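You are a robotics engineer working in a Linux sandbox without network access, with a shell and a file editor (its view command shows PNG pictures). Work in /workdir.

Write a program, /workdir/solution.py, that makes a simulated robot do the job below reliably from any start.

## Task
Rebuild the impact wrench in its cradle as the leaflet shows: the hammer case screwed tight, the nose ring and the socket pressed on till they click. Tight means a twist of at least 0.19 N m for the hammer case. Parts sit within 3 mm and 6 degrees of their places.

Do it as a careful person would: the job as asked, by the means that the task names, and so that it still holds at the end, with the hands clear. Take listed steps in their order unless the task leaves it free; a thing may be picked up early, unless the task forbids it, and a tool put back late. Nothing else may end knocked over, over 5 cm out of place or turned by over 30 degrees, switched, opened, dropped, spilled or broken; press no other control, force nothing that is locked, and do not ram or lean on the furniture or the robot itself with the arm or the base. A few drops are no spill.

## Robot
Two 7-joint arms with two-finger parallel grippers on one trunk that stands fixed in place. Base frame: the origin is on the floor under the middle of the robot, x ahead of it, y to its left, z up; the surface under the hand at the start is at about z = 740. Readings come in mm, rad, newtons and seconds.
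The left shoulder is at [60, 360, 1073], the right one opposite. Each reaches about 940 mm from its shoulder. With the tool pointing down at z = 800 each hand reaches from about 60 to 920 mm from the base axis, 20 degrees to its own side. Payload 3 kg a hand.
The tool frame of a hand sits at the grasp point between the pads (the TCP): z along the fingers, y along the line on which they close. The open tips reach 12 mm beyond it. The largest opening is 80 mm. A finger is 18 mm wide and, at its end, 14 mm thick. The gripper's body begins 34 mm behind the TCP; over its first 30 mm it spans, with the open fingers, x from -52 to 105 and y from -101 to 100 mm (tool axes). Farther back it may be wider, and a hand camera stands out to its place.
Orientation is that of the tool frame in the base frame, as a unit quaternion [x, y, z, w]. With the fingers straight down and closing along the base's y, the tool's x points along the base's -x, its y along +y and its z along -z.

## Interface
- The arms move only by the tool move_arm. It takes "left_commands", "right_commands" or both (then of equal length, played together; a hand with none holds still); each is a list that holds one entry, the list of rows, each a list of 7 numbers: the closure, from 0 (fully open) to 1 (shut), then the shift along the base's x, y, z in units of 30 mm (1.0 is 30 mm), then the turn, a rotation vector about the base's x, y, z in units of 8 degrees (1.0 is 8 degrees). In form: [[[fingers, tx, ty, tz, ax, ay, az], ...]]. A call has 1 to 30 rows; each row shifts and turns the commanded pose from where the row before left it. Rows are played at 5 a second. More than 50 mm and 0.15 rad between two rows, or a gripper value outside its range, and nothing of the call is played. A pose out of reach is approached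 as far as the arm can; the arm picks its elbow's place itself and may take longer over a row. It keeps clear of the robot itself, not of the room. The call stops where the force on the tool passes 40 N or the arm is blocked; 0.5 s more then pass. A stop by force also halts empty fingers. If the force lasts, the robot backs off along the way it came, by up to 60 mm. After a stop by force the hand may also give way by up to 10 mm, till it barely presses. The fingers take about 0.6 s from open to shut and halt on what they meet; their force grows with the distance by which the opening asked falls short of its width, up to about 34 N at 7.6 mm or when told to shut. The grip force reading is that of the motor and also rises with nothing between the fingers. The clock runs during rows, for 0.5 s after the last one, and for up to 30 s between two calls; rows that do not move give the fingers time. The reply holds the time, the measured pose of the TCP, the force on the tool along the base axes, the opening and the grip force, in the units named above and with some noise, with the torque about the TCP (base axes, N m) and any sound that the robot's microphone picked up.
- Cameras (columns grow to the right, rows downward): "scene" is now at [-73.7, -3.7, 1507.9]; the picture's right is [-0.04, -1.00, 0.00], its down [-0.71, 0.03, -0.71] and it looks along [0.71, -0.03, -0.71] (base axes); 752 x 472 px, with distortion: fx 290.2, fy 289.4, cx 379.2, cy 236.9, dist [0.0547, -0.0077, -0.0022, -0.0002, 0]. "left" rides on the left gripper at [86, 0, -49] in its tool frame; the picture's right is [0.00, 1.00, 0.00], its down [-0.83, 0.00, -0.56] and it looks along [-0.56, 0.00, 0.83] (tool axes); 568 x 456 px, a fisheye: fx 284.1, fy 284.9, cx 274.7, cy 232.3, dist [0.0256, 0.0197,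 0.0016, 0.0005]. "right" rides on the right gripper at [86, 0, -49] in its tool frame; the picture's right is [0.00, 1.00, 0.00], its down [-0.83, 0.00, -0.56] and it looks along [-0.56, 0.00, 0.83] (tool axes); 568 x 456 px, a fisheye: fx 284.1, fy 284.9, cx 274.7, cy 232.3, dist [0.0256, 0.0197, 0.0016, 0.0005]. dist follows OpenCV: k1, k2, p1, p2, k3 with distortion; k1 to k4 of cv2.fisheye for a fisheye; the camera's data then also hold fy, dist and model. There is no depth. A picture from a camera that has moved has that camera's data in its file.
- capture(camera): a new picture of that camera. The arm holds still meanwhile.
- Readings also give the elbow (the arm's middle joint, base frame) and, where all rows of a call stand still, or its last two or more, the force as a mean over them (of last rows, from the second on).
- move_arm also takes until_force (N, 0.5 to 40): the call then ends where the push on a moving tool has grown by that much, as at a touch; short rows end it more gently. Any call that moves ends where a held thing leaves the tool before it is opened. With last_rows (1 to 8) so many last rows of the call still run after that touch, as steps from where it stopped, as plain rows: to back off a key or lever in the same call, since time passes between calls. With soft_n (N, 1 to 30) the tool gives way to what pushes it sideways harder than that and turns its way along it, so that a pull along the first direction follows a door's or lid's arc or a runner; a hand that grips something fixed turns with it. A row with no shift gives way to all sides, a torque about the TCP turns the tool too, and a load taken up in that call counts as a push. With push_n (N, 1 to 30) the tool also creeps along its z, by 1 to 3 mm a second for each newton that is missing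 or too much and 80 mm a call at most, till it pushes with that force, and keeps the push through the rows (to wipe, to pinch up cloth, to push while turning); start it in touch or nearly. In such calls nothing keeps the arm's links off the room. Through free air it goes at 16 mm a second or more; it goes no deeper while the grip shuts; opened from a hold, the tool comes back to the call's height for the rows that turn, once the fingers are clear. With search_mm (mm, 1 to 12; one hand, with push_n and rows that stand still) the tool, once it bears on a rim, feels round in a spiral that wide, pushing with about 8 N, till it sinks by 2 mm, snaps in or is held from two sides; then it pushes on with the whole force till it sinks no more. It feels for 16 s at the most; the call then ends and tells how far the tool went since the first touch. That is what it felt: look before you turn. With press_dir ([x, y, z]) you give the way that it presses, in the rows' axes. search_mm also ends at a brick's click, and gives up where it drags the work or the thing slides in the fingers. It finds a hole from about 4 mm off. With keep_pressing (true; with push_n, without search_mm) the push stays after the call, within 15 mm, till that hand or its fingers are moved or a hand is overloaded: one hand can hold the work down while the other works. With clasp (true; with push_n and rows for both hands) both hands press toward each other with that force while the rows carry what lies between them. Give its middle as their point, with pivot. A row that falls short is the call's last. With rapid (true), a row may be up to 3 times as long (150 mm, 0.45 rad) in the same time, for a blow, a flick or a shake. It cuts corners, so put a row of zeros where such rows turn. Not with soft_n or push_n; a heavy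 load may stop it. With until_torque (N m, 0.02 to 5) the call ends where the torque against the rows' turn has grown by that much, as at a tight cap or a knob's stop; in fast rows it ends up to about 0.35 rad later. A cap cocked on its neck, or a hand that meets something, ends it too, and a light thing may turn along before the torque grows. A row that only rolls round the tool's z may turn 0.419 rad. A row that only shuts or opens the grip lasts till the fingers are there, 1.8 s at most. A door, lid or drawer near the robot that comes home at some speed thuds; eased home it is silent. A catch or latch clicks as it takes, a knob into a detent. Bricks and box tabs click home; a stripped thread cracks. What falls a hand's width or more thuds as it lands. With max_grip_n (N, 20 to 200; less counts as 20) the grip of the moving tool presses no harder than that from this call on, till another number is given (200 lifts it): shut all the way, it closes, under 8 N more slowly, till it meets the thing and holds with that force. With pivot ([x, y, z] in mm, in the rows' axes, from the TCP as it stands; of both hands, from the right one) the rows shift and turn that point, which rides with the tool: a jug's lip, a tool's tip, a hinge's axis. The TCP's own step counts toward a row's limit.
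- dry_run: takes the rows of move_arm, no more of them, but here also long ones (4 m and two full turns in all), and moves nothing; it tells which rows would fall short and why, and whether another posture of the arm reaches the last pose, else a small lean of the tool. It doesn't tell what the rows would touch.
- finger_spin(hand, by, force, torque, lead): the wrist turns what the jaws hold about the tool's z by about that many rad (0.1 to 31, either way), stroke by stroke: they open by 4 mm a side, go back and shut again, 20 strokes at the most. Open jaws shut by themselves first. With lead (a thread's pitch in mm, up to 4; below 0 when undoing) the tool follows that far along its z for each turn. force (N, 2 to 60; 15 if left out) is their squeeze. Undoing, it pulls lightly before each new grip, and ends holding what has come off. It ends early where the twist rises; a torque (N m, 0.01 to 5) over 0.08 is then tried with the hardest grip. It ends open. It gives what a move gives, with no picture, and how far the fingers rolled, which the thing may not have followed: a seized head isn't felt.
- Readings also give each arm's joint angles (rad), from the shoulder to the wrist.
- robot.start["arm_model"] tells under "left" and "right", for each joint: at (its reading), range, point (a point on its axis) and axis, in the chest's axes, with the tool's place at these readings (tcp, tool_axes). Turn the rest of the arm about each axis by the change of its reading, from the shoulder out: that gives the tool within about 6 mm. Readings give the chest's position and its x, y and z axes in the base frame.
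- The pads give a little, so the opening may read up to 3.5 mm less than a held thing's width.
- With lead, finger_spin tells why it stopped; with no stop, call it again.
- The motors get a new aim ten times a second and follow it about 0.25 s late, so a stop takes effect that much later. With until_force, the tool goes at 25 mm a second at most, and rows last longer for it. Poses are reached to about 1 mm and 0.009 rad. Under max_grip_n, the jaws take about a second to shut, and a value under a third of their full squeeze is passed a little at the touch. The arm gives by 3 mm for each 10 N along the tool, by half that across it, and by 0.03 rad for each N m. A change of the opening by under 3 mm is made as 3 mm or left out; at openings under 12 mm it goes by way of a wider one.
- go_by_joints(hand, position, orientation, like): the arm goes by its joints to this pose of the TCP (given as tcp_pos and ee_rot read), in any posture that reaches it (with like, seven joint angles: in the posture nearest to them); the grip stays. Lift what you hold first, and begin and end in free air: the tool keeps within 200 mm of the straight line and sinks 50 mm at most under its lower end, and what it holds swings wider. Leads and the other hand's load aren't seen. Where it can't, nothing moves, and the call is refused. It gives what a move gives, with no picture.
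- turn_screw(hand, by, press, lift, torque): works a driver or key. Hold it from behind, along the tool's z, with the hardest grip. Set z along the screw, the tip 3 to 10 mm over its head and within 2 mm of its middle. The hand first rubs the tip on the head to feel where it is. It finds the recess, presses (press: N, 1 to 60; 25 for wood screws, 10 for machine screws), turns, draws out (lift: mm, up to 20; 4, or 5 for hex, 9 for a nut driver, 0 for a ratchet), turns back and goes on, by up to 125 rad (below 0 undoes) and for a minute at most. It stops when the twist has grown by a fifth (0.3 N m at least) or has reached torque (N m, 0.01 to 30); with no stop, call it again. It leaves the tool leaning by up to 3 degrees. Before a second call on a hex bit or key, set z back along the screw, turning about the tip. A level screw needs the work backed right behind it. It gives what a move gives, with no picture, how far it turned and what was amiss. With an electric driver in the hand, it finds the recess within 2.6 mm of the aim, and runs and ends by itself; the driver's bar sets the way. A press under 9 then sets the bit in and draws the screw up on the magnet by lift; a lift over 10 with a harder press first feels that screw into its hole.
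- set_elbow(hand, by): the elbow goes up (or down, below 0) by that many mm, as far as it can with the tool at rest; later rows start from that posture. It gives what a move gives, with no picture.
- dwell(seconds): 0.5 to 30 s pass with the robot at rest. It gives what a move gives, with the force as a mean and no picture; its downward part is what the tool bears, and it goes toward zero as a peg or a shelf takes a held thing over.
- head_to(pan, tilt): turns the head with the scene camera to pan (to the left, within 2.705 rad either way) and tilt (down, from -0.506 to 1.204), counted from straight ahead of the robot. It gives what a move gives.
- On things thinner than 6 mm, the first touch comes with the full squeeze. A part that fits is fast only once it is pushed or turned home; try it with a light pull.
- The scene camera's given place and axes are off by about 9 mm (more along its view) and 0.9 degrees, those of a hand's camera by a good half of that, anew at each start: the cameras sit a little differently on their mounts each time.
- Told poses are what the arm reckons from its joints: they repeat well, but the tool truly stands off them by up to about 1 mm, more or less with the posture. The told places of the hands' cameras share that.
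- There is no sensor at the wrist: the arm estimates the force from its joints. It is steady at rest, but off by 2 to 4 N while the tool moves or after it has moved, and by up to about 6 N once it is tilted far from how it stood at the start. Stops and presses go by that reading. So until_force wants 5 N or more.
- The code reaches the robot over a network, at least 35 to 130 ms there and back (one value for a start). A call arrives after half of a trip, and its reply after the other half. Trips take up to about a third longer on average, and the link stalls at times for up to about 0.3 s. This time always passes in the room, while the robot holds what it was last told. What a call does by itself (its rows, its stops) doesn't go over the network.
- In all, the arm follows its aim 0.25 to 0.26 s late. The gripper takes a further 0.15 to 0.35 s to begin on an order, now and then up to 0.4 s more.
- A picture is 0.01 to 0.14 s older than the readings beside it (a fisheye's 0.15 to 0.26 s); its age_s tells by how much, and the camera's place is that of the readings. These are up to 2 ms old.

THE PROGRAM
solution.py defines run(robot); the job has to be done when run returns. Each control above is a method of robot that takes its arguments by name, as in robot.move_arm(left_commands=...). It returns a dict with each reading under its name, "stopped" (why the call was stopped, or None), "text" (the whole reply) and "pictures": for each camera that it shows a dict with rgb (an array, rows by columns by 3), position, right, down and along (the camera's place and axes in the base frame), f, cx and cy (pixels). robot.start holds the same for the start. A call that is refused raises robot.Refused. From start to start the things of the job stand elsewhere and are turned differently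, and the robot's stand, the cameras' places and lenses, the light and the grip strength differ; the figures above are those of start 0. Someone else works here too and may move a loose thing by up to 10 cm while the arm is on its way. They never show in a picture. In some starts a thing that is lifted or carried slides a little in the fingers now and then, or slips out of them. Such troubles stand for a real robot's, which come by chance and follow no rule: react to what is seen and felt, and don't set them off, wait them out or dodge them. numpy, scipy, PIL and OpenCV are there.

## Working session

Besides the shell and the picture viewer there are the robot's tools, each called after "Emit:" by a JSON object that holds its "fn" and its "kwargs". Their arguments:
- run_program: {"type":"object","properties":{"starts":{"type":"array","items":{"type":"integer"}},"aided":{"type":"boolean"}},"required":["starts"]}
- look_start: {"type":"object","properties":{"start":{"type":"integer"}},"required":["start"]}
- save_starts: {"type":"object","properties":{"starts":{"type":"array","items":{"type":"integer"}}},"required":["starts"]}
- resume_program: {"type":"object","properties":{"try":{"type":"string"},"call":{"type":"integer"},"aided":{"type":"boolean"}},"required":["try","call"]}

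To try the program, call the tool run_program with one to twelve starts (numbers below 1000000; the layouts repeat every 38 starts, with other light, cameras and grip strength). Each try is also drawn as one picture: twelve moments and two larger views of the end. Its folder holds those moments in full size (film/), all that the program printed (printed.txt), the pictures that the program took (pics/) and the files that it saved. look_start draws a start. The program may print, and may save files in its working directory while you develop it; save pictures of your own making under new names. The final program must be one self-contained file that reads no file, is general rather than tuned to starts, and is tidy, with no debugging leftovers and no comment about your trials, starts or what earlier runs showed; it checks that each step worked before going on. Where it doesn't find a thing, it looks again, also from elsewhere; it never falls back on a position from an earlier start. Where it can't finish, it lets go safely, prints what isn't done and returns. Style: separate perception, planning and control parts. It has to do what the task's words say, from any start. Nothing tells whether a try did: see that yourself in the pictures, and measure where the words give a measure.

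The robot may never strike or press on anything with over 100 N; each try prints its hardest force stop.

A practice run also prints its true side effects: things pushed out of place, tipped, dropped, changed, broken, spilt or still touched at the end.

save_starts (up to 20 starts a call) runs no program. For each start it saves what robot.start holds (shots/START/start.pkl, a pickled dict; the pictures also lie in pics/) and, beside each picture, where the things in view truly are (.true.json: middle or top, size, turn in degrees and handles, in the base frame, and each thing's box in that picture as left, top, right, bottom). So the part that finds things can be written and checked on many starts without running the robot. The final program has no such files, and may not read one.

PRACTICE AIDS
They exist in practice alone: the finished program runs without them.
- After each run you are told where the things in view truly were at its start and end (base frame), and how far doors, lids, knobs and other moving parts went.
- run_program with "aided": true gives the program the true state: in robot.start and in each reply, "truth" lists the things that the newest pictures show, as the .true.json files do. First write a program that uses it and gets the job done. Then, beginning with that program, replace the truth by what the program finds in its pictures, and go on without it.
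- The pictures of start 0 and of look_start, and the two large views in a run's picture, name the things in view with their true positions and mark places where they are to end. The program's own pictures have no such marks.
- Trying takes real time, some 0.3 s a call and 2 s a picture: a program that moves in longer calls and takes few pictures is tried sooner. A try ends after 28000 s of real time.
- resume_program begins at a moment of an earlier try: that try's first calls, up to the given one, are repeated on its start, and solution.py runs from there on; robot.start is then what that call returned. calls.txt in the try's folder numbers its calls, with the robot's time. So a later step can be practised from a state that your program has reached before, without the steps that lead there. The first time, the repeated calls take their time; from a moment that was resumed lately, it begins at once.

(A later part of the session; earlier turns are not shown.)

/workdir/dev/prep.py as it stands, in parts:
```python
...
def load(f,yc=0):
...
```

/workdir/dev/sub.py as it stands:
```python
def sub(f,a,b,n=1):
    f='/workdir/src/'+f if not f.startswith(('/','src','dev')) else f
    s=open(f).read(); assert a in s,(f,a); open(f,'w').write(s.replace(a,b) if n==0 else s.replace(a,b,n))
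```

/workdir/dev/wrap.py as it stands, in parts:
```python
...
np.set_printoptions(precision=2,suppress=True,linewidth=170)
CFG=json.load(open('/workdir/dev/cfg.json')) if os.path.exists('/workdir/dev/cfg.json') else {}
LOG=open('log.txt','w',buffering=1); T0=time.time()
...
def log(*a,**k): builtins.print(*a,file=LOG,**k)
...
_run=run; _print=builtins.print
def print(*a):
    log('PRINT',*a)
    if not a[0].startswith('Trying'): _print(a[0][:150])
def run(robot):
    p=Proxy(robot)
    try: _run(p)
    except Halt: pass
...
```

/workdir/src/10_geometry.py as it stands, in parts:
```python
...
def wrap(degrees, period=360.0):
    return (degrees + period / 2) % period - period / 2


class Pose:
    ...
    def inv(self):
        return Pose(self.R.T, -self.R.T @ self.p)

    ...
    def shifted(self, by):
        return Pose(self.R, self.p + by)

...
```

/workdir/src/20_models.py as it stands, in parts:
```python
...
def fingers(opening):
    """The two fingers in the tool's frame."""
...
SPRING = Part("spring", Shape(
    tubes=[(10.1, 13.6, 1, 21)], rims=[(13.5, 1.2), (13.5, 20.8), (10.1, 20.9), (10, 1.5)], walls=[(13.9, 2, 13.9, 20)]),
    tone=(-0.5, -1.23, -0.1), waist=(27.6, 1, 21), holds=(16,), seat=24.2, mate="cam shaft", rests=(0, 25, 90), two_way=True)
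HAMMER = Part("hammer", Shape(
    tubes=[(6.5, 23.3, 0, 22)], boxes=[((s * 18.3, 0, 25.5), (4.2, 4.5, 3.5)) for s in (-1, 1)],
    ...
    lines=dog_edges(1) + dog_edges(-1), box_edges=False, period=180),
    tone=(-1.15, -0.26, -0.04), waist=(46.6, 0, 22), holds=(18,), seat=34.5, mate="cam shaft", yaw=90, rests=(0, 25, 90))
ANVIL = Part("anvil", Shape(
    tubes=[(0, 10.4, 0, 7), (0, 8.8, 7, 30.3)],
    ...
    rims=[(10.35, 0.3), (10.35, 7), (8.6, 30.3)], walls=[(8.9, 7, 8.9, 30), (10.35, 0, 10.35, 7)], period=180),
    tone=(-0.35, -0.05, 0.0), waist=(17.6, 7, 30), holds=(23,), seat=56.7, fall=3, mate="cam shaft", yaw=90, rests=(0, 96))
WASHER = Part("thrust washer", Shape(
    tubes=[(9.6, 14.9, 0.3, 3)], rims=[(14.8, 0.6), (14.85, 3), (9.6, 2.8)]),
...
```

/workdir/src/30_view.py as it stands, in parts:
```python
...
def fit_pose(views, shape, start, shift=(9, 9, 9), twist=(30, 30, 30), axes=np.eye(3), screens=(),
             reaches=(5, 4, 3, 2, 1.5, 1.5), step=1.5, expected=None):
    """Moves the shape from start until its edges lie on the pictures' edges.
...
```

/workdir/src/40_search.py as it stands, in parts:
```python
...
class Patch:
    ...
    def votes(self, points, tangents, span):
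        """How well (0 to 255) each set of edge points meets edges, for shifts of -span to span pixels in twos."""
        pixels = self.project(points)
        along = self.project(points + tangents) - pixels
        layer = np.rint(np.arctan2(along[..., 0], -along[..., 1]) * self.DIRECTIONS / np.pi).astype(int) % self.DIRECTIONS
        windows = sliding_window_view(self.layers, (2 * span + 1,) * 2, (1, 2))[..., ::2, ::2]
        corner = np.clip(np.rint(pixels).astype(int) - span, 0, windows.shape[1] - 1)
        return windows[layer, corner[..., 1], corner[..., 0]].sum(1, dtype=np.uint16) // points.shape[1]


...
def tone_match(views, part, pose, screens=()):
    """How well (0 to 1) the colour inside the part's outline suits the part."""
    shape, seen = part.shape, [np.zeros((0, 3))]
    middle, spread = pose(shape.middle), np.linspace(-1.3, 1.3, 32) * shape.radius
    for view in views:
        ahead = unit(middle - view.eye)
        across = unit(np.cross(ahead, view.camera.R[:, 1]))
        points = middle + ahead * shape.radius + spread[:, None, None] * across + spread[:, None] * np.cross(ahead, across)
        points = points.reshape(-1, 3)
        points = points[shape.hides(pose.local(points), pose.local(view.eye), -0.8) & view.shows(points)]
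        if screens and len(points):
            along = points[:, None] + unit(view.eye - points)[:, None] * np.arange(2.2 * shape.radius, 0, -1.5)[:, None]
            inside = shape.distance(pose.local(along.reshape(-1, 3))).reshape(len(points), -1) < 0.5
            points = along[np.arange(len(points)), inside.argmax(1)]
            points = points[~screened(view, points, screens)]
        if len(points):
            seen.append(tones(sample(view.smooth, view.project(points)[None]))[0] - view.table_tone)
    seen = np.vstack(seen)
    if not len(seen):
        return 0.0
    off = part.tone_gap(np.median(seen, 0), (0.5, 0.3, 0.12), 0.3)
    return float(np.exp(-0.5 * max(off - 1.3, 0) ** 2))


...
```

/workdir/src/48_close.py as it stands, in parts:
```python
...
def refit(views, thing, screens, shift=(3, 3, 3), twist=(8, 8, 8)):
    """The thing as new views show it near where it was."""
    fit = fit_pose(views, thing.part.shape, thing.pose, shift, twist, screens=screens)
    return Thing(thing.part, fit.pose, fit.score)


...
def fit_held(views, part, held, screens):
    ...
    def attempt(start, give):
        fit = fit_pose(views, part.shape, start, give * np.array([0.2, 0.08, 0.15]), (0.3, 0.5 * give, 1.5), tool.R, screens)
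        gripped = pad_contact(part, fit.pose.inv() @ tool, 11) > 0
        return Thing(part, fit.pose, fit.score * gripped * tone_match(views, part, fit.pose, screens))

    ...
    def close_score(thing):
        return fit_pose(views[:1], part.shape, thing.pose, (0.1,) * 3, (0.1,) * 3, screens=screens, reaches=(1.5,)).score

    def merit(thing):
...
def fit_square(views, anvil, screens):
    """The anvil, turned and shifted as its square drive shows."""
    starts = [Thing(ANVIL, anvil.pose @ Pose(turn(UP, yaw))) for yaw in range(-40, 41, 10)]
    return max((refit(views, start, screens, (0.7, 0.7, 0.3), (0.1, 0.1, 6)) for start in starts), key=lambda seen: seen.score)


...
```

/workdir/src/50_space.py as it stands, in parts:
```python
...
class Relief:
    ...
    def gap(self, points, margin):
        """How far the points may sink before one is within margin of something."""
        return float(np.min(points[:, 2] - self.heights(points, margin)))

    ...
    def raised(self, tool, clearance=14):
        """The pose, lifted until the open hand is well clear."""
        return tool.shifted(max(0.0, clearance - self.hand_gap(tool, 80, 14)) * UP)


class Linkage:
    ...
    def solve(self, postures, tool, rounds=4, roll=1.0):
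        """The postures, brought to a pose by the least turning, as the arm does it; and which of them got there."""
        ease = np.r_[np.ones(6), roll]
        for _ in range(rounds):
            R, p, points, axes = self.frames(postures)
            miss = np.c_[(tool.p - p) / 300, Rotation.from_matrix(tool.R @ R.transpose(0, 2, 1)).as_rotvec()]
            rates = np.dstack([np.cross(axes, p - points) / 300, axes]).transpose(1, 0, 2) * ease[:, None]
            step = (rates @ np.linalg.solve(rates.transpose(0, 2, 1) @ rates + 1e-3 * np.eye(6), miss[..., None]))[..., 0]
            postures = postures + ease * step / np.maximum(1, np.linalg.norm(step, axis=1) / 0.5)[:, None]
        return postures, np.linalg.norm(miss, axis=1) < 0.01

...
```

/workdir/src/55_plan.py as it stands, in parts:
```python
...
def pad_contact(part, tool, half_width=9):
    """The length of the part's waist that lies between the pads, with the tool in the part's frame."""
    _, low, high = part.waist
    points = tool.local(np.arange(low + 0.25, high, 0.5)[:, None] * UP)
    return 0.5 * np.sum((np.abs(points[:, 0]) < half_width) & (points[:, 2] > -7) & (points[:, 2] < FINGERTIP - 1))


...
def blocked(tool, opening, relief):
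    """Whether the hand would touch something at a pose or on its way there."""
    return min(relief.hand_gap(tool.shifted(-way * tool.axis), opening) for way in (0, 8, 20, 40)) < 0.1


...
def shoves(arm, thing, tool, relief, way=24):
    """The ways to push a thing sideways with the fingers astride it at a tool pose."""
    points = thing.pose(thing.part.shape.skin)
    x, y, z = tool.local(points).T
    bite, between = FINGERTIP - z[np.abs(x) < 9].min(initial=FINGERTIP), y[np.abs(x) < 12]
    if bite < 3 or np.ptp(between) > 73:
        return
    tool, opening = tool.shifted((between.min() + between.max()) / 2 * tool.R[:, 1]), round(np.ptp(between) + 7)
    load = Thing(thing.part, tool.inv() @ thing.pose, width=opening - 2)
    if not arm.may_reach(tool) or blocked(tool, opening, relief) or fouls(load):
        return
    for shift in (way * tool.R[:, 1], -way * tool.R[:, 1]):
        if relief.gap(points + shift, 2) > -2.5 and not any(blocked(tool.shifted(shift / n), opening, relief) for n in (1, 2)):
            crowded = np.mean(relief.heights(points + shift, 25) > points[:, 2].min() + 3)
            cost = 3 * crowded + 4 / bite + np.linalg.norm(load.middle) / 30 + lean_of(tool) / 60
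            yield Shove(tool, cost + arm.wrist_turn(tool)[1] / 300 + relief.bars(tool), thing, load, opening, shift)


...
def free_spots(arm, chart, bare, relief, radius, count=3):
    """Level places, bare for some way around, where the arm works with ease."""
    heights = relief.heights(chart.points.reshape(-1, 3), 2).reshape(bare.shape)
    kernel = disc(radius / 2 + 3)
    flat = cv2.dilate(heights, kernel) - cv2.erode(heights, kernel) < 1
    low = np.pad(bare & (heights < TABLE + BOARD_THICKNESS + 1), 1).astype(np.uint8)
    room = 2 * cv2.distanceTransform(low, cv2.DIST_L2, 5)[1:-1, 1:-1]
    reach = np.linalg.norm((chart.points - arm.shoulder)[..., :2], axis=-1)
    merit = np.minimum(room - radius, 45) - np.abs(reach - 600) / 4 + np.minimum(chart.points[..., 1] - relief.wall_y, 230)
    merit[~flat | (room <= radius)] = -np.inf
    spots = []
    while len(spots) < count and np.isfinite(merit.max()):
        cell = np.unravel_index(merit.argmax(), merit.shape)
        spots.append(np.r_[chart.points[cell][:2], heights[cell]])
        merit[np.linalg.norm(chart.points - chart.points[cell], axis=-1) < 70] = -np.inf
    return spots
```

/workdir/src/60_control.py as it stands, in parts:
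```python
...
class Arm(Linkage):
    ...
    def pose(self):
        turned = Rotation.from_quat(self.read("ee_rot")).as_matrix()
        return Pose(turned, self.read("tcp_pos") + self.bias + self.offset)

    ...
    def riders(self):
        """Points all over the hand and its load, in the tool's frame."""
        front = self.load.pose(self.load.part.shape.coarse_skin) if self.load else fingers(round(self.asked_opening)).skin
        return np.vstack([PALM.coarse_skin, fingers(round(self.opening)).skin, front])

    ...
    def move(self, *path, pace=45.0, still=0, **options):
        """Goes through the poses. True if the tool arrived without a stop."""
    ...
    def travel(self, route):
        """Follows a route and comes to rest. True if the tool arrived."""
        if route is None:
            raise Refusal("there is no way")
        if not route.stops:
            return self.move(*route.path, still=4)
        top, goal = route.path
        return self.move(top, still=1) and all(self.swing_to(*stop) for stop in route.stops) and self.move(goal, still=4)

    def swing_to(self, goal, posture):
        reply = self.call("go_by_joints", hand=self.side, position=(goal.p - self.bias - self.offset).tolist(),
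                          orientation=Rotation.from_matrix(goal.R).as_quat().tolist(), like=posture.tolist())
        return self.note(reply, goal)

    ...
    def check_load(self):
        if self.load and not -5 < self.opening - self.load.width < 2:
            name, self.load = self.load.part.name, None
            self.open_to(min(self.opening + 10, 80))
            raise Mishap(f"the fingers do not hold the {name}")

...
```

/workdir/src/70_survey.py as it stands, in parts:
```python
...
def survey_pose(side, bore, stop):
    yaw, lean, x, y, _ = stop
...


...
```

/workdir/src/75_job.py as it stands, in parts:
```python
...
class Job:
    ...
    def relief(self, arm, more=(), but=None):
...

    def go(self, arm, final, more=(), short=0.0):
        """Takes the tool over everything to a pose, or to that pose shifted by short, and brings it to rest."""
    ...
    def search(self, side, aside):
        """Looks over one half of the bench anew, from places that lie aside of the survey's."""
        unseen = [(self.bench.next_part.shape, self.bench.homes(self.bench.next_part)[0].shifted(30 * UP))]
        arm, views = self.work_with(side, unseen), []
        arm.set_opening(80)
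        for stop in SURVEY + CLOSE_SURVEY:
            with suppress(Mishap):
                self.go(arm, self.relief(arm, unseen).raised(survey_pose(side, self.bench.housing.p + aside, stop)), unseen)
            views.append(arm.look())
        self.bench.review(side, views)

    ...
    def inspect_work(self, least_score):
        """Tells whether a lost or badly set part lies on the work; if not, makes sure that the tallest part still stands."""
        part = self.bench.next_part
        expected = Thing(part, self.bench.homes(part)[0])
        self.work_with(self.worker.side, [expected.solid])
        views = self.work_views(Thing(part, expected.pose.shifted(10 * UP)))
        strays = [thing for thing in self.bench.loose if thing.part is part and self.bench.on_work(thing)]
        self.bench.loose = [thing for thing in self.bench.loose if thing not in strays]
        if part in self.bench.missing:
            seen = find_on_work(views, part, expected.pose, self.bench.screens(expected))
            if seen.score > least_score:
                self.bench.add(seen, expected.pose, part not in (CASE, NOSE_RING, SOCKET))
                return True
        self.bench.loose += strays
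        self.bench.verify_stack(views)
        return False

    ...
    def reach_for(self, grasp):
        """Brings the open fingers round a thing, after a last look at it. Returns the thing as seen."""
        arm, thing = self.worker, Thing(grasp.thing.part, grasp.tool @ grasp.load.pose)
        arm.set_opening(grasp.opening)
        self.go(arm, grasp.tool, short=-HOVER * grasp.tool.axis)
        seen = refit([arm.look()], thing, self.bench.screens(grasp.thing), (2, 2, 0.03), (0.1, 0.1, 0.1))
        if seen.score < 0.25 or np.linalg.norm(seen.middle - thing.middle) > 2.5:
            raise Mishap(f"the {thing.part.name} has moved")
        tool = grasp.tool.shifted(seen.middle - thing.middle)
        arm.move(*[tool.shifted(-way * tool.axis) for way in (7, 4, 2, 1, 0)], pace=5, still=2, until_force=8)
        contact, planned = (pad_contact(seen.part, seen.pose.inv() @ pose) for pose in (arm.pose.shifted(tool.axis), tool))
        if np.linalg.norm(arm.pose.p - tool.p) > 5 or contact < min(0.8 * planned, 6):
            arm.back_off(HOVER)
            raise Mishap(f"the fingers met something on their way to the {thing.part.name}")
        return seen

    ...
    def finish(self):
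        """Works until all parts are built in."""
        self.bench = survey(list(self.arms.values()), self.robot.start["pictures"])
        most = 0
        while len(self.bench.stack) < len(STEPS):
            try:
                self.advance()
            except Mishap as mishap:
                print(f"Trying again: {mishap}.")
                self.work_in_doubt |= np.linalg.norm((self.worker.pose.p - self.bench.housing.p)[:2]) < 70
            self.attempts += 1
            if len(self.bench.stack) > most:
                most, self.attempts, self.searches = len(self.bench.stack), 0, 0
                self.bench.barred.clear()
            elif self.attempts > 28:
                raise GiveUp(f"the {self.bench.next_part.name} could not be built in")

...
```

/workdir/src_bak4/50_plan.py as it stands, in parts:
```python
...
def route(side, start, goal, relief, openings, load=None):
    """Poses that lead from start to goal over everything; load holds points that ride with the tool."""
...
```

```bash
cd /workdir && cat > /tmp/e.py <<'E'
import sys; sys.path.insert(0,'/workdir/dev')
from sub import sub
sub('20_models.py','''(10.1, 20.9), (10, 1.5)], walls=[(13.9''','''(10.1, 20.9), (10, 1.5)],
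    walls=[(13.9''')
sub('20_models.py','''seat=24.2, mate="cam shaft", rests=(0, 25, 90), two_way=True)''','''seat=24.2, mate="cam shaft", rests=(0, 25, 90),
    two_way=True)''')
sub('20_models.py','''seat=34.5, mate="cam shaft", yaw=90, rests''','''seat=34.5, mate="cam shaft", yaw=90,
    rests''')
sub('20_models.py','''fall=3, mate="cam shaft", yaw=90, rests''','''fall=3, mate="cam shaft", yaw=90,
    rests''')
sub('40_search.py','''        layer = np.rint(np.arctan2(along[..., 0], -along[..., 1]) * self.DIRECTIONS / np.pi).astype(int) % self.DIRECTIONS
''','''        angle = np.arctan2(along[..., 0], -along[..., 1])
        layer = np.rint(angle * self.DIRECTIONS / np.pi).astype(int) % self.DIRECTIONS
''')
sub('40_search.py','''        points = middle + ahead * shape.radius + spread[:, None, None] * across + spread[:, None] * np.cross(ahead, across)
        points = points.reshape(-1, 3)
''','''        grid = spread[:, None, None] * across + spread[:, None] * np.cross(ahead, across)
        points = middle + ahead * shape.radius + grid.reshape(-1, 3)
''')
sub('48_close.py','''        fit = fit_pose(views, part.shape, start, give * np.array([0.2, 0.08, 0.15]), (0.3, 0.5 * give, 1.5), tool.R, screens)
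''','''        shift, twist = give * np.array([0.2, 0.08, 0.15]), (0.3, 0.5 * give, 1.5)
        fit = fit_pose(views, part.shape, start, shift, twist, tool.R, screens)
''')
sub('48_close.py','''        return fit_pose(views[:1], part.shape, thing.pose, (0.1,) * 3, (0.1,) * 3, screens=screens, reaches=(1.5,)).score
''','''        fixed = (0.1, 0.1, 0.1)
        return fit_pose(views[:1], part.shape, thing.pose, fixed, fixed, screens=screens, reaches=(1.5,)).score
''')
sub('48_close.py','''    return max((refit(views, start, screens, (0.7, 0.7, 0.3), (0.1, 0.1, 6)) for start in starts), key=lambda seen: seen.score)
''','''    guesses = [refit(views, start, screens, (0.7, 0.7, 0.3), (0.1, 0.1, 6)) for start in starts]
    return max(guesses, key=lambda guess: guess.score)
''')
sub('50_space.py','''            step = (rates @ np.linalg.solve(rates.transpose(0, 2, 1) @ rates + 1e-3 * np.eye(6), miss[..., None]))[..., 0]
''','''            damped = rates.transpose(0, 2, 1) @ rates + 1e-3 * np.eye(6)
            step = (rates @ np.linalg.solve(damped, miss[..., None]))[..., 0]
''')
sub('55_plan.py','''        if relief.gap(points + shift, 2) > -2.5 and not any(blocked(tool.shifted(shift / n), opening, relief) for n in (1, 2)):
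''','''        passed = [tool.shifted(shift / 2), tool.shifted(shift)]
        if relief.gap(points + shift, 2) > -2.5 and not any(blocked(pose, opening, relief) for pose in passed):
''')
sub('55_plan.py','''    merit = np.minimum(room - radius, 45) - np.abs(reach - 600) / 4 + np.minimum(chart.points[..., 1] - relief.wall_y, 230)
''','''    to_wall = chart.points[..., 1] - relief.wall_y
    merit = np.minimum(room - radius, 45) - np.abs(reach - 600) / 4 + np.minimum(to_wall, 230)
''')
sub('60_control.py','''        front = self.load.pose(self.load.part.shape.coarse_skin) if self.load else fingers(round(self.asked_opening)).skin
''','''        load = self.load
        front = load.pose(load.part.shape.coarse_skin) if load else fingers(round(self.asked_opening)).skin
''')
sub('60_control.py','''        return self.move(top, still=1) and all(self.swing_to(*stop) for stop in route.stops) and self.move(goal, still=4)
''','''        swung = self.move(top, still=1) and all(self.swing_to(*stop) for stop in route.stops)
        return swung and self.move(goal, still=4)
''')
sub('75_job.py','''            with suppress(Mishap):
                self.go(arm, self.relief(arm, unseen).raised(survey_pose(side, self.bench.housing.p + aside, stop)), unseen)
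''','''            tool = self.relief(arm, unseen).raised(survey_pose(side, self.bench.housing.p + aside, stop))
            with suppress(Mishap):
                self.go(arm, tool, unseen)
''')
sub('75_job.py','''"""Tells whether a lost or badly set part lies on the work; if not, makes sure that the tallest part still stands."""''','''"""Tells whether a lost or badly set part lies on the work; if not, checks that the work still stands."""''')
sub('75_job.py','''        contact, planned = (pad_contact(seen.part, seen.pose.inv() @ pose) for pose in (arm.pose.shifted(tool.axis), tool))
''','''        contact = pad_contact(seen.part, seen.pose.inv() @ arm.pose.shifted(tool.axis))
        planned = pad_contact(seen.part, seen.pose.inv() @ tool)
''')
sub('75_job.py','''            except Mishap as mishap:
                print(f"Trying again''','''            except (Mishap, ValueError) as mishap:
                print(f"Trying again''')
sub('70_survey.py','''        except Mishap as mishap:
            print(f"Looking again''','''        except (Mishap, ValueError) as mishap:
            print(f"Looking again''')
E
python3 /tmp/e.py; awk 'length>120{print FILENAME": "$0}' src/*.py; python3 - <<'E'
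import sys; sys.path.insert(0,'/workdir/dev')
from sub import sub
sub('/workdir/dev/wrap.py','''def print(*a):
    log('PRINT',*a)
''','''def print(*a):
    log('PRINT',*a)
    if isinstance(sys.exc_info()[1],ValueError): log('MISHAP VALUEERROR',*traceback.format_exc().split('\\n')[-7:],sep='\\n')
''')
E
dev/cfg.sh | grep -v attr
```

```text
{"until":99}
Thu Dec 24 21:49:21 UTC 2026
```

Emit:
{"fn": "run_program", "kwargs": {"starts": [59,60,61,62,63,64,65,66,67,68,69,70]}}

```text
start 59: the program ran to its end; ended at 1140 s after 446 calls; force stops 0; side effects: none; picture: runs/042_start59/film.png
truly, at the start (base frame, mm): copper wound stator middle [755.0, 144.0, 765.0], turned -64.0 degrees; magnet rotor middle [762.0, 265.0, 762.0], turned 7.0 degrees; bearing plate middle [845.0, 300.0, 752.0], turned -169.0 degrees; planet carrier middle [704.0, 365.0, 754.0], turned 66.0 degrees; brass planet gear middle [783.0, 317.0, 758.0], turned -88.0 degrees; brass planet gear middle [794.0, 277.0, 758.0], turned -88.0 degrees; brass planet gear middle [786.0, 239.0, 758.0], turned -88.0 degrees; ring gear middle [667.0, 197.0, 756.0], turned -20.0 degrees; cam shaft middle [566.0, 359.0, 765.0], turned 16.0 degrees; brass spring seat middle [630.0, -200.0, 761.0], turned -90.0 degrees; blue spring middle [578.0, -190.0, 760.0], turned -130.0 degrees; impact hammer middle [544.0, -352.0, 755.0], turned -29.0 degrees; winged anvil middle [735.0, -192.0, 770.0], turned -116.0 degrees; white thrust washer middle [697.0, -262.0, 758.0], turned -90.0 degrees; hammer case middle [911.0, -201.0, 769.0], turned -12.0 degrees; rubber nose ring middle [775.0, -310.0, 754.0], turned -90.0 degrees
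truly, at the end (base frame, mm): hammer case middle [666.0, 0.0, 852.0], turned 33.0 degrees; rubber nose ring middle [666.0, 0.0, 894.0], turned -97.0 degrees; black nut socket middle [666.0, 0.0, 920.0], turned 1.0 degrees; motor parts board middle [709.0, 244.0, 751.0], turned -88.0 degrees; hammer parts board middle [700.0, -265.0, 751.0], turned -90.0 degrees; stripped wrench body middle [734.0, 0.0, 805.0], turned -90.0 degrees; service cradle middle [740.0, 0.0, 767.0], turned -90.0 degrees; wrench leaflet middle [1025.0, -50.0, 873.0], turned -86.0 degrees
The wrench is rebuilt.

start 60: the program ran to its end; ended at 1058 s after 422 calls; force stops 0; side effects: none; picture: runs/042_start60/film.png
truly, at the start (base frame, mm): copper wound stator middle [582.0, 207.0, 765.0], turned -50.0 degrees; magnet rotor middle [875.0, 220.0, 752.0], turned 96.0 degrees; bearing plate middle [644.0, 78.0, 755.0], turned -20.0 degrees; planet carrier middle [825.0, 282.0, 755.0], turned 161.0 degrees; brass planet gear middle [771.0, 242.0, 758.0], turned -86.0 degrees; brass planet gear middle [784.0, 203.0, 758.0], turned -86.0 degrees; brass planet gear middle [777.0, 165.0, 758.0], turned -86.0 degrees; ring gear middle [838.0, 88.0, 753.0], turned 142.0 degrees; cam shaft middle [718.0, 199.0, 778.0], turned -91.0 degrees; brass spring seat middle [630.0, -300.0, 761.0], turned -90.0 degrees; blue spring middle [840.0, -360.0, 751.0], turned -32.0 degrees; impact hammer middle [608.0, -440.0, 764.0], turned 158.0 degrees; winged anvil middle [646.0, -241.0, 761.0], turned -57.0 degrees; white thrust washer middle [697.0, -362.0, 758.0], turned -90.0 degrees; hammer case middle [799.0, -290.0, 778.0], turned 99.0 degrees; rubber nose ring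 middle [775.0, -410.0, 754.0], turned -90.0 degrees
truly, at the end (base frame, mm): hammer case middle [666.0, -100.0, 852.0], turned -94.0 degrees; rubber nose ring middle [666.0, -100.0, 894.0], turned -91.0 degrees; black nut socket middle [666.0, -100.0, 920.0], turned -95.0 degrees; hammer parts board middle [700.0, -365.0, 751.0], turned -90.0 degrees; motor parts board middle [702.0, 167.0, 751.0], turned -85.0 degrees; stripped wrench body middle [734.0, -100.0, 805.0], turned -90.0 degrees; service cradle middle [740.0, -100.0, 767.0], turned -90.0 degrees; wrench leaflet middle [1032.0, -50.0, 873.0], turned -100.0 degrees
The wrench is rebuilt.

start 61: the program ran to its end; ended at 1128 s after 447 calls; force stops 0; side effects: none; picture: runs/042_start61/film.png
truly, at the start (base frame, mm): copper wound stator middle [838.0, 196.0, 762.0], turned 146.0 degrees; magnet rotor middle [748.0, 304.0, 781.0], turned 5.0 degrees; bearing plate middle [670.0, 146.0, 751.0], turned -83.0 degrees; planet carrier middle [630.0, 201.0, 758.0], turned 128.0 degrees; brass planet gear middle [772.0, 338.0, 758.0], turned -88.0 degrees; brass planet gear middle [783.0, 298.0, 758.0], turned -88.0 degrees; brass planet gear middle [774.0, 260.0, 758.0], turned -88.0 degrees; ring gear middle [556.0, 345.0, 752.0], turned -166.0 degrees; cam shaft middle [750.0, 205.0, 774.0], turned -21.0 degrees; brass spring seat middle [630.0, -200.0, 761.0], turned -90.0 degrees; blue spring middle [555.0, -182.0, 751.0], turned 138.0 degrees; impact hammer middle [639.0, -350.0, 764.0], turned -176.0 degrees; winged anvil middle [847.0, -180.0, 766.0], turned -114.0 degrees; white thrust washer middle [697.0, -262.0, 758.0], turned -90.0 degrees; hammer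 case middle [755.0, -173.0, 778.0], turned -75.0 degrees; rubber nose ring middle [775.0, -310.0, 754.0], turned -90.0 degrees
truly, at the end (base frame, mm): hammer case middle [666.0, 0.0, 852.0], turned -123.0 degrees; rubber nose ring middle [666.0, 0.0, 894.0], turned -91.0 degrees; black nut socket middle [667.0, 0.0, 920.0], turned 83.0 degrees; hammer parts board middle [700.0, -265.0, 751.0], turned -90.0 degrees; motor parts board middle [699.0, 266.0, 751.0], turned -88.0 degrees; stripped wrench body middle [734.0, 0.0, 805.0], turned -90.0 degrees; service cradle middle [740.0, 0.0, 767.0], turned -90.0 degrees; wrench leaflet middle [1029.0, 5.0, 873.0], turned -84.0 degrees
The wrench is rebuilt.

start 62: the program ran to its end; ended at 1137 s after 452 calls; force stops 0; side effects: none; picture: runs/042_start62/film.png
truly, at the start (base frame, mm): copper wound stator middle [836.0, 378.0, 761.0], turned -61.0 degrees; magnet rotor middle [766.0, 170.0, 781.0], turned -2.0 degrees; bearing plate middle [566.0, 254.0, 752.0], turned -137.0 degrees; planet carrier middle [618.0, 155.0, 757.0], turned 78.0 degrees; brass planet gear middle [775.0, 335.0, 758.0], turned -90.0 degrees; brass planet gear middle [785.0, 295.0, 758.0], turned -90.0 degrees; brass planet gear middle [775.0, 257.0, 758.0], turned -90.0 degrees; ring gear middle [698.0, 156.0, 754.0], turned -121.0 degrees; cam shaft middle [840.0, 301.0, 770.0], turned -177.0 degrees; brass spring seat middle [630.0, -200.0, 761.0], turned -90.0 degrees; blue spring middle [699.0, -169.0, 760.0], turned -51.0 degrees; impact hammer middle [650.0, -432.0, 755.0], turned -165.0 degrees; winged anvil middle [586.0, -125.0, 749.0], turned -37.0 degrees; white thrust washer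 middle [697.0, -262.0, 758.0], turned -90.0 degrees; hammer case middle [886.0, -148.0, 769.0], turned 24.0 degrees; rubber nose ring middle [772.0, -287.0, 754.0], turned 98.0 degrees
truly, at the end (base frame, mm): hammer case middle [666.0, 0.0, 852.0], turned 84.0 degrees; rubber nose ring middle [666.0, 0.0, 894.0], turned 98.0 degrees; black nut socket middle [666.0, 0.0, 920.0], turned 177.0 degrees; hammer parts board middle [700.0, -265.0, 751.0], turned -90.0 degrees; motor parts board middle [700.0, 265.0, 751.0], turned -90.0 degrees; stripped wrench body middle [734.0, 1.0, 805.0], turned -90.0 degrees; service cradle middle [740.0, 0.0, 767.0], turned -90.0 degrees; wrench leaflet middle [1040.0, 23.0, 873.0], turned -98.0 degrees
The wrench is rebuilt.

start 63: the program ran to its end; ended at 3917 s after 1493 calls; force stops 0; side effects: none; picture: runs/042_start63/film.png
truly, at the start (base frame, mm): copper wound stator middle [556.0, 293.0, 756.0], turned 80.0 degrees; magnet rotor middle [620.0, 337.0, 772.0], turned -95.0 degrees; bearing plate middle [635.0, 138.0, 755.0], turned -68.0 degrees; planet carrier middle [600.0, 99.0, 756.0], turned 13.0 degrees; brass planet gear middle [795.0, 272.0, 758.0], turned -93.0 degrees; brass planet gear middle [803.0, 231.0, 758.0], turned -93.0 degrees; brass planet gear middle [791.0, 194.0, 758.0], turned -93.0 degrees; ring gear middle [666.0, 233.0, 756.0], turned 159.0 degrees; cam shaft middle [667.0, 106.0, 774.0], turned 42.0 degrees; brass spring seat middle [630.0, -250.0, 761.0], turned -90.0 degrees; blue spring middle [625.0, -191.0, 751.0], turned -167.0 degrees; impact hammer middle [615.0, -386.0, 764.0], turned -40.0 degrees; winged anvil middle [704.0, -225.0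, 770.0], turned -179.0 degrees; white thrust washer middle [697.0, -312.0, 758.0], turned -90.0 degrees; hammer case middle [861.0, -188.0, 769.0], turned -114.0 degrees; rubber nose ring middle [775.0, -360.0, 754.0], turned -90.0 degrees
truly, at the end (base frame, mm): winged anvil middle [659.0, -32.0, 894.0], turned -69.0 degrees; hammer case middle [659.0, -33.0, 852.0], turned -22.0 degrees; rubber nose ring middle [659.0, -33.0, 894.0], turned -81.0 degrees; black nut socket middle [683.0, -89.0, 776.0], turned -80.0 degrees; hammer parts board middle [700.0, -315.0, 751.0], turned -90.0 degrees; motor parts board middle [717.0, 205.0, 751.0], turned -93.0 degrees; stripped wrench body middle [727.0, -39.0, 805.0], turned -95.0 degrees; service cradle middle [734.0, -40.0, 767.0], turned -95.0 degrees; wrench leaflet middle [1019.0, -28.0, 873.0], turned -94.0 degrees
Stopping: the socket could not be built in. Not built in: socket.

start 64: the program did not end by itself; ended at 925 s after 371 calls; force stops 0; side effects: none; picture: runs/042_start64/film.png
truly, at the start (base frame, mm): copper wound stator middle [572.0, 161.0, 761.0], turned -66.0 degrees; magnet rotor middle [881.0, 292.0, 753.0], turned 91.0 degrees; bearing plate middle [656.0, 381.0, 752.0], turned -62.0 degrees; planet carrier middle [568.0, 371.0, 755.0], turned 120.0 degrees; brass planet gear middle [775.0, 335.0, 758.0], turned -90.0 degrees; brass planet gear middle [785.0, 295.0, 758.0], turned -90.0 degrees; brass planet gear middle [775.0, 257.0, 758.0], turned -90.0 degrees; ring gear middle [840.0, 361.0, 752.0], turned 90.0 degrees; cam shaft middle [842.0, 187.0, 770.0], turned 93.0 degrees; brass spring seat middle [630.0, -200.0, 761.0], turned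 -90.0 degrees; blue spring middle [741.0, -143.0, 751.0], turned -18.0 degrees; impact hammer middle [597.0, -341.0, 764.0], turned -63.0 degrees; winged anvil middle [697.0, -200.0, 770.0], turned -90.0 degrees; white thrust washer middle [697.0, -262.0, 758.0], turned -90.0 degrees; hammer case middle [895.0, -158.0, 769.0], turned 18.0 degrees; rubber nose ring middle [794.0, -290.0, 754.0], turned -66.0 degrees
truly, at the end (base frame, mm): winged anvil middle [666.0, -1.0, 894.0], turned -91.0 degrees; hammer case middle [666.0, 0.0, 852.0], turned 70.0 degrees; rubber nose ring middle [666.0, 0.0, 894.0], turned -61.0 degrees; black nut socket middle [704.0, -377.0, 761.0], turned -90.0 degrees; hammer parts board middle [700.0, -265.0, 751.0], turned -90.0 degrees; motor parts board middle [700.0, 265.0, 751.0], turned -90.0 degrees; stripped wrench body middle [734.0, 0.0, 805.0], turned -90.0 degrees; service cradle middle [740.0, 0.0, 767.0], turned -90.0 degrees; orange t-shirt middle [1005.0, -514.0, 775.0], its own corners (two of the hem, then the upper outer ends) [[1010.0, -433.0, 742.0], [1028.0, -509.0, 741.0], [907.0, -530.0, 741.0], [1078.0, -453.0, 743.0]], the middle of its top edge [952.0, -606.0, 742.0], 17% lying open; wrench leaflet middle [1019.0, 42.0, 873.0], turned -88.0 degrees

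start 65: the program ran to its end; ended at 1100 s after 449 calls; force stops 0; side effects: none; picture: runs/042_start65/film.png
truly, at the start (base frame, mm): copper wound stator middle [584.0, 288.0, 765.0], turned 93.0 degrees; magnet rotor middle [528.0, 396.0, 752.0], turned 88.0 degrees; bearing plate middle [627.0, 206.0, 755.0], turned -9.0 degrees; planet carrier middle [763.0, 241.0, 758.0], turned -178.0 degrees; brass planet gear middle [766.0, 375.0, 758.0], turned -87.0 degrees; brass planet gear middle [778.0, 336.0, 758.0], turned -87.0 degrees; brass planet gear middle [770.0, 297.0, 758.0], turned -87.0 degrees; ring gear middle [837.0, 261.0, 752.0], turned -91.0 degrees; cam shaft middle [831.0, 380.0, 770.0], turned 167.0 degrees; brass spring seat middle [681.0, -132.0, 761.0], turned -100.0 degrees; blue spring middle [616.0, -97.0, 755.0], turned 105.0 degrees; impact hammer middle [598.0, -290.0, 760.0], turned -74.0 degrees; winged anvil middle [590.0, -147.0, 749.0], turned -79.0 degrees; white thrust washer middle [736.0, -205.0, 758.0], turned -100.0 degrees; hammer case middle [822.0, -141.0, 778.0], turned 79.0 degrees; rubber nose ring middle [806.0, -254.0, 754.0], turned -128.0 degrees
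truly, at the end (base frame, mm): hammer case middle [665.0, 50.0, 852.0], turned -123.0 degrees; rubber nose ring middle [665.0, 50.0, 894.0], turned -133.0 degrees; black nut socket middle [665.0, 49.0, 920.0], turned -177.0 degrees; motor parts board middle [695.0, 301.0, 751.0], turned -87.0 degrees; hammer parts board middle [738.0, -208.0, 751.0], turned -100.0 degrees; stripped wrench body middle [734.0, 50.0, 805.0], turned -90.0 degrees; service cradle middle [740.0, 50.0, 767.0], turned -90.0 degrees; wrench leaflet middle [1035.0, 44.0, 873.0], turned -98.0 degrees
The wrench is rebuilt.

start 66: the program ran to its end; ended at 920 s after 363 calls; force stops 0; side effects: none; picture: runs/042_start66/film.png
truly, at the start (base frame, mm): copper wound stator middle [734.0, 246.0, 765.0], turned -62.0 degrees; magnet rotor middle [556.0, 351.0, 772.0], turned 90.0 degrees; bearing plate middle [601.0, 215.0, 755.0], turned 27.0 degrees; planet carrier middle [705.0, 347.0, 762.0], turned -22.0 degrees; brass planet gear middle [775.0, 385.0, 758.0], turned -90.0 degrees; brass planet gear middle [785.0, 345.0, 758.0], turned -90.0 degrees; brass planet gear middle [775.0, 307.0, 758.0], turned -90.0 degrees; ring gear middle [842.0, 297.0, 752.0], turned 60.0 degrees; cam shaft middle [623.0, 260.0, 774.0], turned -150.0 degrees; brass spring seat middle [630.0, -150.0, 761.0], turned -90.0 degrees; blue spring middle [687.0, -98.0, 755.0], turned 66.0 degrees; impact hammer middle [576.0, -330.0, 760.0], turned -34.0 degrees; winged anvil middle [697.0, -150.0, 770.0], turned -90.0 degrees; white thrust washer middle [697.0, -212.0, 758.0], turned -90.0 degrees; hammer case middle [807.0, -128.0, 778.0], turned 118.0 degrees; rubber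 nose ring middle [807.0, -248.0, 754.0], turned 14.0 degrees
truly, at the end (base frame, mm): hammer case middle [666.0, 50.0, 852.0], turned -94.0 degrees; rubber nose ring middle [666.0, 50.0, 894.0], turned 14.0 degrees; black nut socket middle [666.0, 50.0, 920.0], turned -90.0 degrees; hammer parts board middle [700.0, -215.0, 751.0], turned -90.0 degrees; motor parts board middle [700.0, 315.0, 751.0], turned -90.0 degrees; stripped wrench body middle [734.0, 51.0, 805.0], turned -90.0 degrees; service cradle middle [740.0, 50.0, 767.0], turned -90.0 degrees; wrench leaflet middle [1031.0, -4.0, 873.0], turned -104.0 degrees
The wrench is rebuilt.

start 67: the program ran to its end; ended at 980 s after 396 calls; force stops 0; side effects: none; picture: runs/042_start67/film.png
truly, at the start (base frame, mm): copper wound stator middle [595.0, 313.0, 765.0], turned 92.0 degrees; magnet rotor middle [558.0, 150.0, 772.0], turned -13.0 degrees; bearing plate middle [676.0, 228.0, 755.0], turned -12.0 degrees; planet carrier middle [561.0, 224.0, 756.0], turned 29.0 degrees; brass planet gear middle [773.0, 329.0, 758.0], turned -92.0 degrees; brass planet gear middle [781.0, 288.0, 758.0], turned -92.0 degrees; brass planet gear middle [769.0, 251.0, 758.0], turned -92.0 degrees; ring gear middle [772.0, 194.0, 756.0], turned -92.0 degrees; cam shaft middle [646.0, 388.0, 765.0], turned 20.0 degrees; brass spring seat middle [630.0, -200.0, 761.0], turned -90.0 degrees; blue spring middle [799.0, -145.0, 755.0], turned -161.0 degrees; impact hammer middle [618.0, -319.0, 764.0], turned 56.0 degrees; winged anvil middle [546.0, -191.0, 749.0], turned 82.0 degrees; white thrust washer middle [697.0, -262.0, 758.0], turned -90.0 degrees; hammer case middle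 [775.0, -215.0, 796.0], turned -90.0 degrees; rubber nose ring middle [775.0, -310.0, 754.0], turned -90.0 degrees
truly, at the end (base frame, mm): hammer case middle [665.0, 0.0, 852.0], turned -102.0 degrees; rubber nose ring middle [666.0, 0.0, 894.0], turned -90.0 degrees; black nut socket middle [665.0, 0.0, 920.0], turned -90.0 degrees; motor parts board middle [695.0, 262.0, 751.0], turned -92.0 degrees; hammer parts board middle [700.0, -265.0, 751.0], turned -90.0 degrees; stripped wrench body middle [734.0, 0.0, 805.0], turned -90.0 degrees; service cradle middle [740.0, 0.0, 767.0], turned -90.0 degrees; wrench leaflet middle [1029.0, -39.0, 873.0], turned -76.0 degrees
The wrench is rebuilt.

start 68: the program ran to its end; ended at 1050 s after 406 calls; force stops 0; side effects: none; picture: runs/042_start68/film.png
truly, at the start (base frame, mm): copper wound stator middle [560.0, 231.0, 761.0], turned -41.0 degrees; magnet rotor middle [749.0, 234.0, 762.0], turned 14.0 degrees; bearing plate middle [601.0, 113.0, 755.0], turned 64.0 degrees; planet carrier middle [592.0, 339.0, 754.0], turned 75.0 degrees; brass planet gear middle [775.0, 285.0, 758.0], turned -90.0 degrees; brass planet gear middle [785.0, 245.0, 758.0], turned -90.0 degrees; brass planet gear middle [776.0, 207.0, 758.0], turned -90.0 degrees; ring gear middle [787.0, 114.0, 756.0], turned 71.0 degrees; cam shaft middle [660.0, 142.0, 774.0], turned -151.0 degrees; brass spring seat middle [630.0, -250.0, 761.0], turned -90.0 degrees; blue spring middle [744.0, -192.0, 751.0], turned -28.0 degrees; impact hammer middle [660.0, -496.0, 755.0], turned -118.0 degrees; winged anvil middle [842.0, -421.0, 761.0], turned 2.0 degrees; white thrust washer middle [697.0,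 -312.0, 758.0], turned -90.0 degrees; hammer case middle [877.0, -173.0, 769.0], turned -113.0 degrees; rubber nose ring middle [775.0, -360.0, 754.0], turned -90.0 degrees
truly, at the end (base frame, mm): hammer case middle [666.0, -50.0, 852.0], turned 6.0 degrees; rubber nose ring middle [666.0, -50.0, 894.0], turned -86.0 degrees; black nut socket middle [666.0, -49.0, 920.0], turned 177.0 degrees; hammer parts board middle [700.0, -315.0, 751.0], turned -90.0 degrees; motor parts board middle [700.0, 215.0, 751.0], turned -90.0 degrees; stripped wrench body middle [734.0, -49.0, 805.0], turned -90.0 degrees; service cradle middle [740.0, -50.0, 767.0], turned -90.0 degrees; wrench leaflet middle [1030.0, -119.0, 873.0], turned -93.0 degrees
The wrench is rebuilt.

start 69: the program ran to its end; ended at 1077 s after 419 calls; force stops 0; side effects: none; picture: runs/042_start69/film.png
truly, at the start (base frame, mm): copper wound stator middle [675.0, 149.0, 762.0], turned 100.0 degrees; magnet rotor middle [669.0, 224.0, 781.0], turned 105.0 degrees; bearing plate middle [564.0, 278.0, 746.0], turned 49.0 degrees; planet carrier middle [683.0, 296.0, 758.0], turned 109.0 degrees; brass planet gear middle [809.0, 330.0, 758.0], turned -92.0 degrees; brass planet gear middle [818.0, 289.0, 758.0], turned -92.0 degrees; brass planet gear middle [806.0, 252.0, 758.0], turned -92.0 degrees; ring gear middle [843.0, 381.0, 752.0], turned -71.0 degrees; cam shaft middle [585.0, 152.0, 765.0], turned -108.0 degrees; brass spring seat middle [636.0, -188.0, 761.0], turned -93.0 degrees; blue spring middle [832.0, -381.0, 751.0], turned 73.0 degrees; impact hammer middle [593.0, -344.0, 764.0], turned 116.0 degrees; winged anvil middle [703.0, -191.0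, 770.0], turned -93.0 degrees; white thrust washer middle [700.0, -253.0, 758.0], turned -93.0 degrees; hammer case middle [779.0, -168.0, 778.0], turned -102.0 degrees; rubber nose ring middle [785.0, -296.0, 754.0], turned 128.0 degrees
truly, at the end (base frame, mm): hammer case middle [666.0, 0.0, 852.0], turned -111.0 degrees; rubber nose ring middle [666.0, 0.0, 894.0], turned 138.0 degrees; black nut socket middle [666.0, 0.0, 920.0], turned -85.0 degrees; hammer parts board middle [703.0, -256.0, 751.0], turned -93.0 degrees; motor parts board middle [731.0, 263.0, 751.0], turned -92.0 degrees; stripped wrench body middle [734.0, 1.0, 805.0], turned -90.0 degrees; service cradle middle [740.0, 0.0, 767.0], turned -90.0 degrees; wrench leaflet middle [1021.0, -8.0, 873.0], turned -90.0 degrees
The wrench is rebuilt.

start 70: the program ran to its end; ended at 1023 s after 404 calls; force stops 0; side effects: none; picture: runs/042_start70/film.png
truly, at the start (base frame, mm): copper wound stator middle [604.0, 288.0, 765.0], turned 175.0 degrees; magnet rotor middle [540.0, 235.0, 752.0], turned -91.0 degrees; bearing plate middle [645.0, 213.0, 755.0], turned 87.0 degrees; planet carrier middle [832.0, 309.0, 756.0], turned 178.0 degrees; brass planet gear middle [775.0, 335.0, 758.0], turned -90.0 degrees; brass planet gear middle [785.0, 295.0, 758.0], turned -90.0 degrees; brass planet gear middle [775.0, 257.0, 758.0], turned -90.0 degrees; ring gear middle [677.0, 391.0, 751.0], turned 2.0 degrees; cam shaft middle [579.0, 147.0, 771.0], turned 5.0 degrees; brass spring seat middle [630.0, -200.0, 761.0], turned -90.0 degrees; blue spring middle [651.0, -141.0, 751.0], turned 125.0 degrees; impact hammer middle [563.0, -320.0, 761.0], turned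 109.0 degrees; winged anvil middle [762.0, -219.0, 770.0], turned -84.0 degrees; white thrust washer middle [697.0, -262.0, 758.0], turned -90.0 degrees; hammer case middle [839.0, -205.0, 776.0], turned 8.0 degrees; rubber nose ring middle [793.0, -310.0, 754.0], turned -62.0 degrees
truly, at the end (base frame, mm): hammer case middle [665.0, 0.0, 852.0], turned 101.0 degrees; rubber nose ring middle [665.0, 0.0, 894.0], turned -48.0 degrees; black nut socket middle [666.0, 0.0, 920.0], turned -90.0 degrees; hammer parts board middle [700.0, -265.0, 751.0], turned -90.0 degrees; motor parts board middle [700.0, 265.0, 751.0], turned -90.0 degrees; stripped wrench body middle [733.0, 0.0, 805.0], turned -90.0 degrees; service cradle middle [740.0, 0.0, 767.0], turned -90.0 degrees; wrench leaflet middle [1025.0, -46.0, 873.0], turned -86.0 degrees
The wrench is rebuilt.
```

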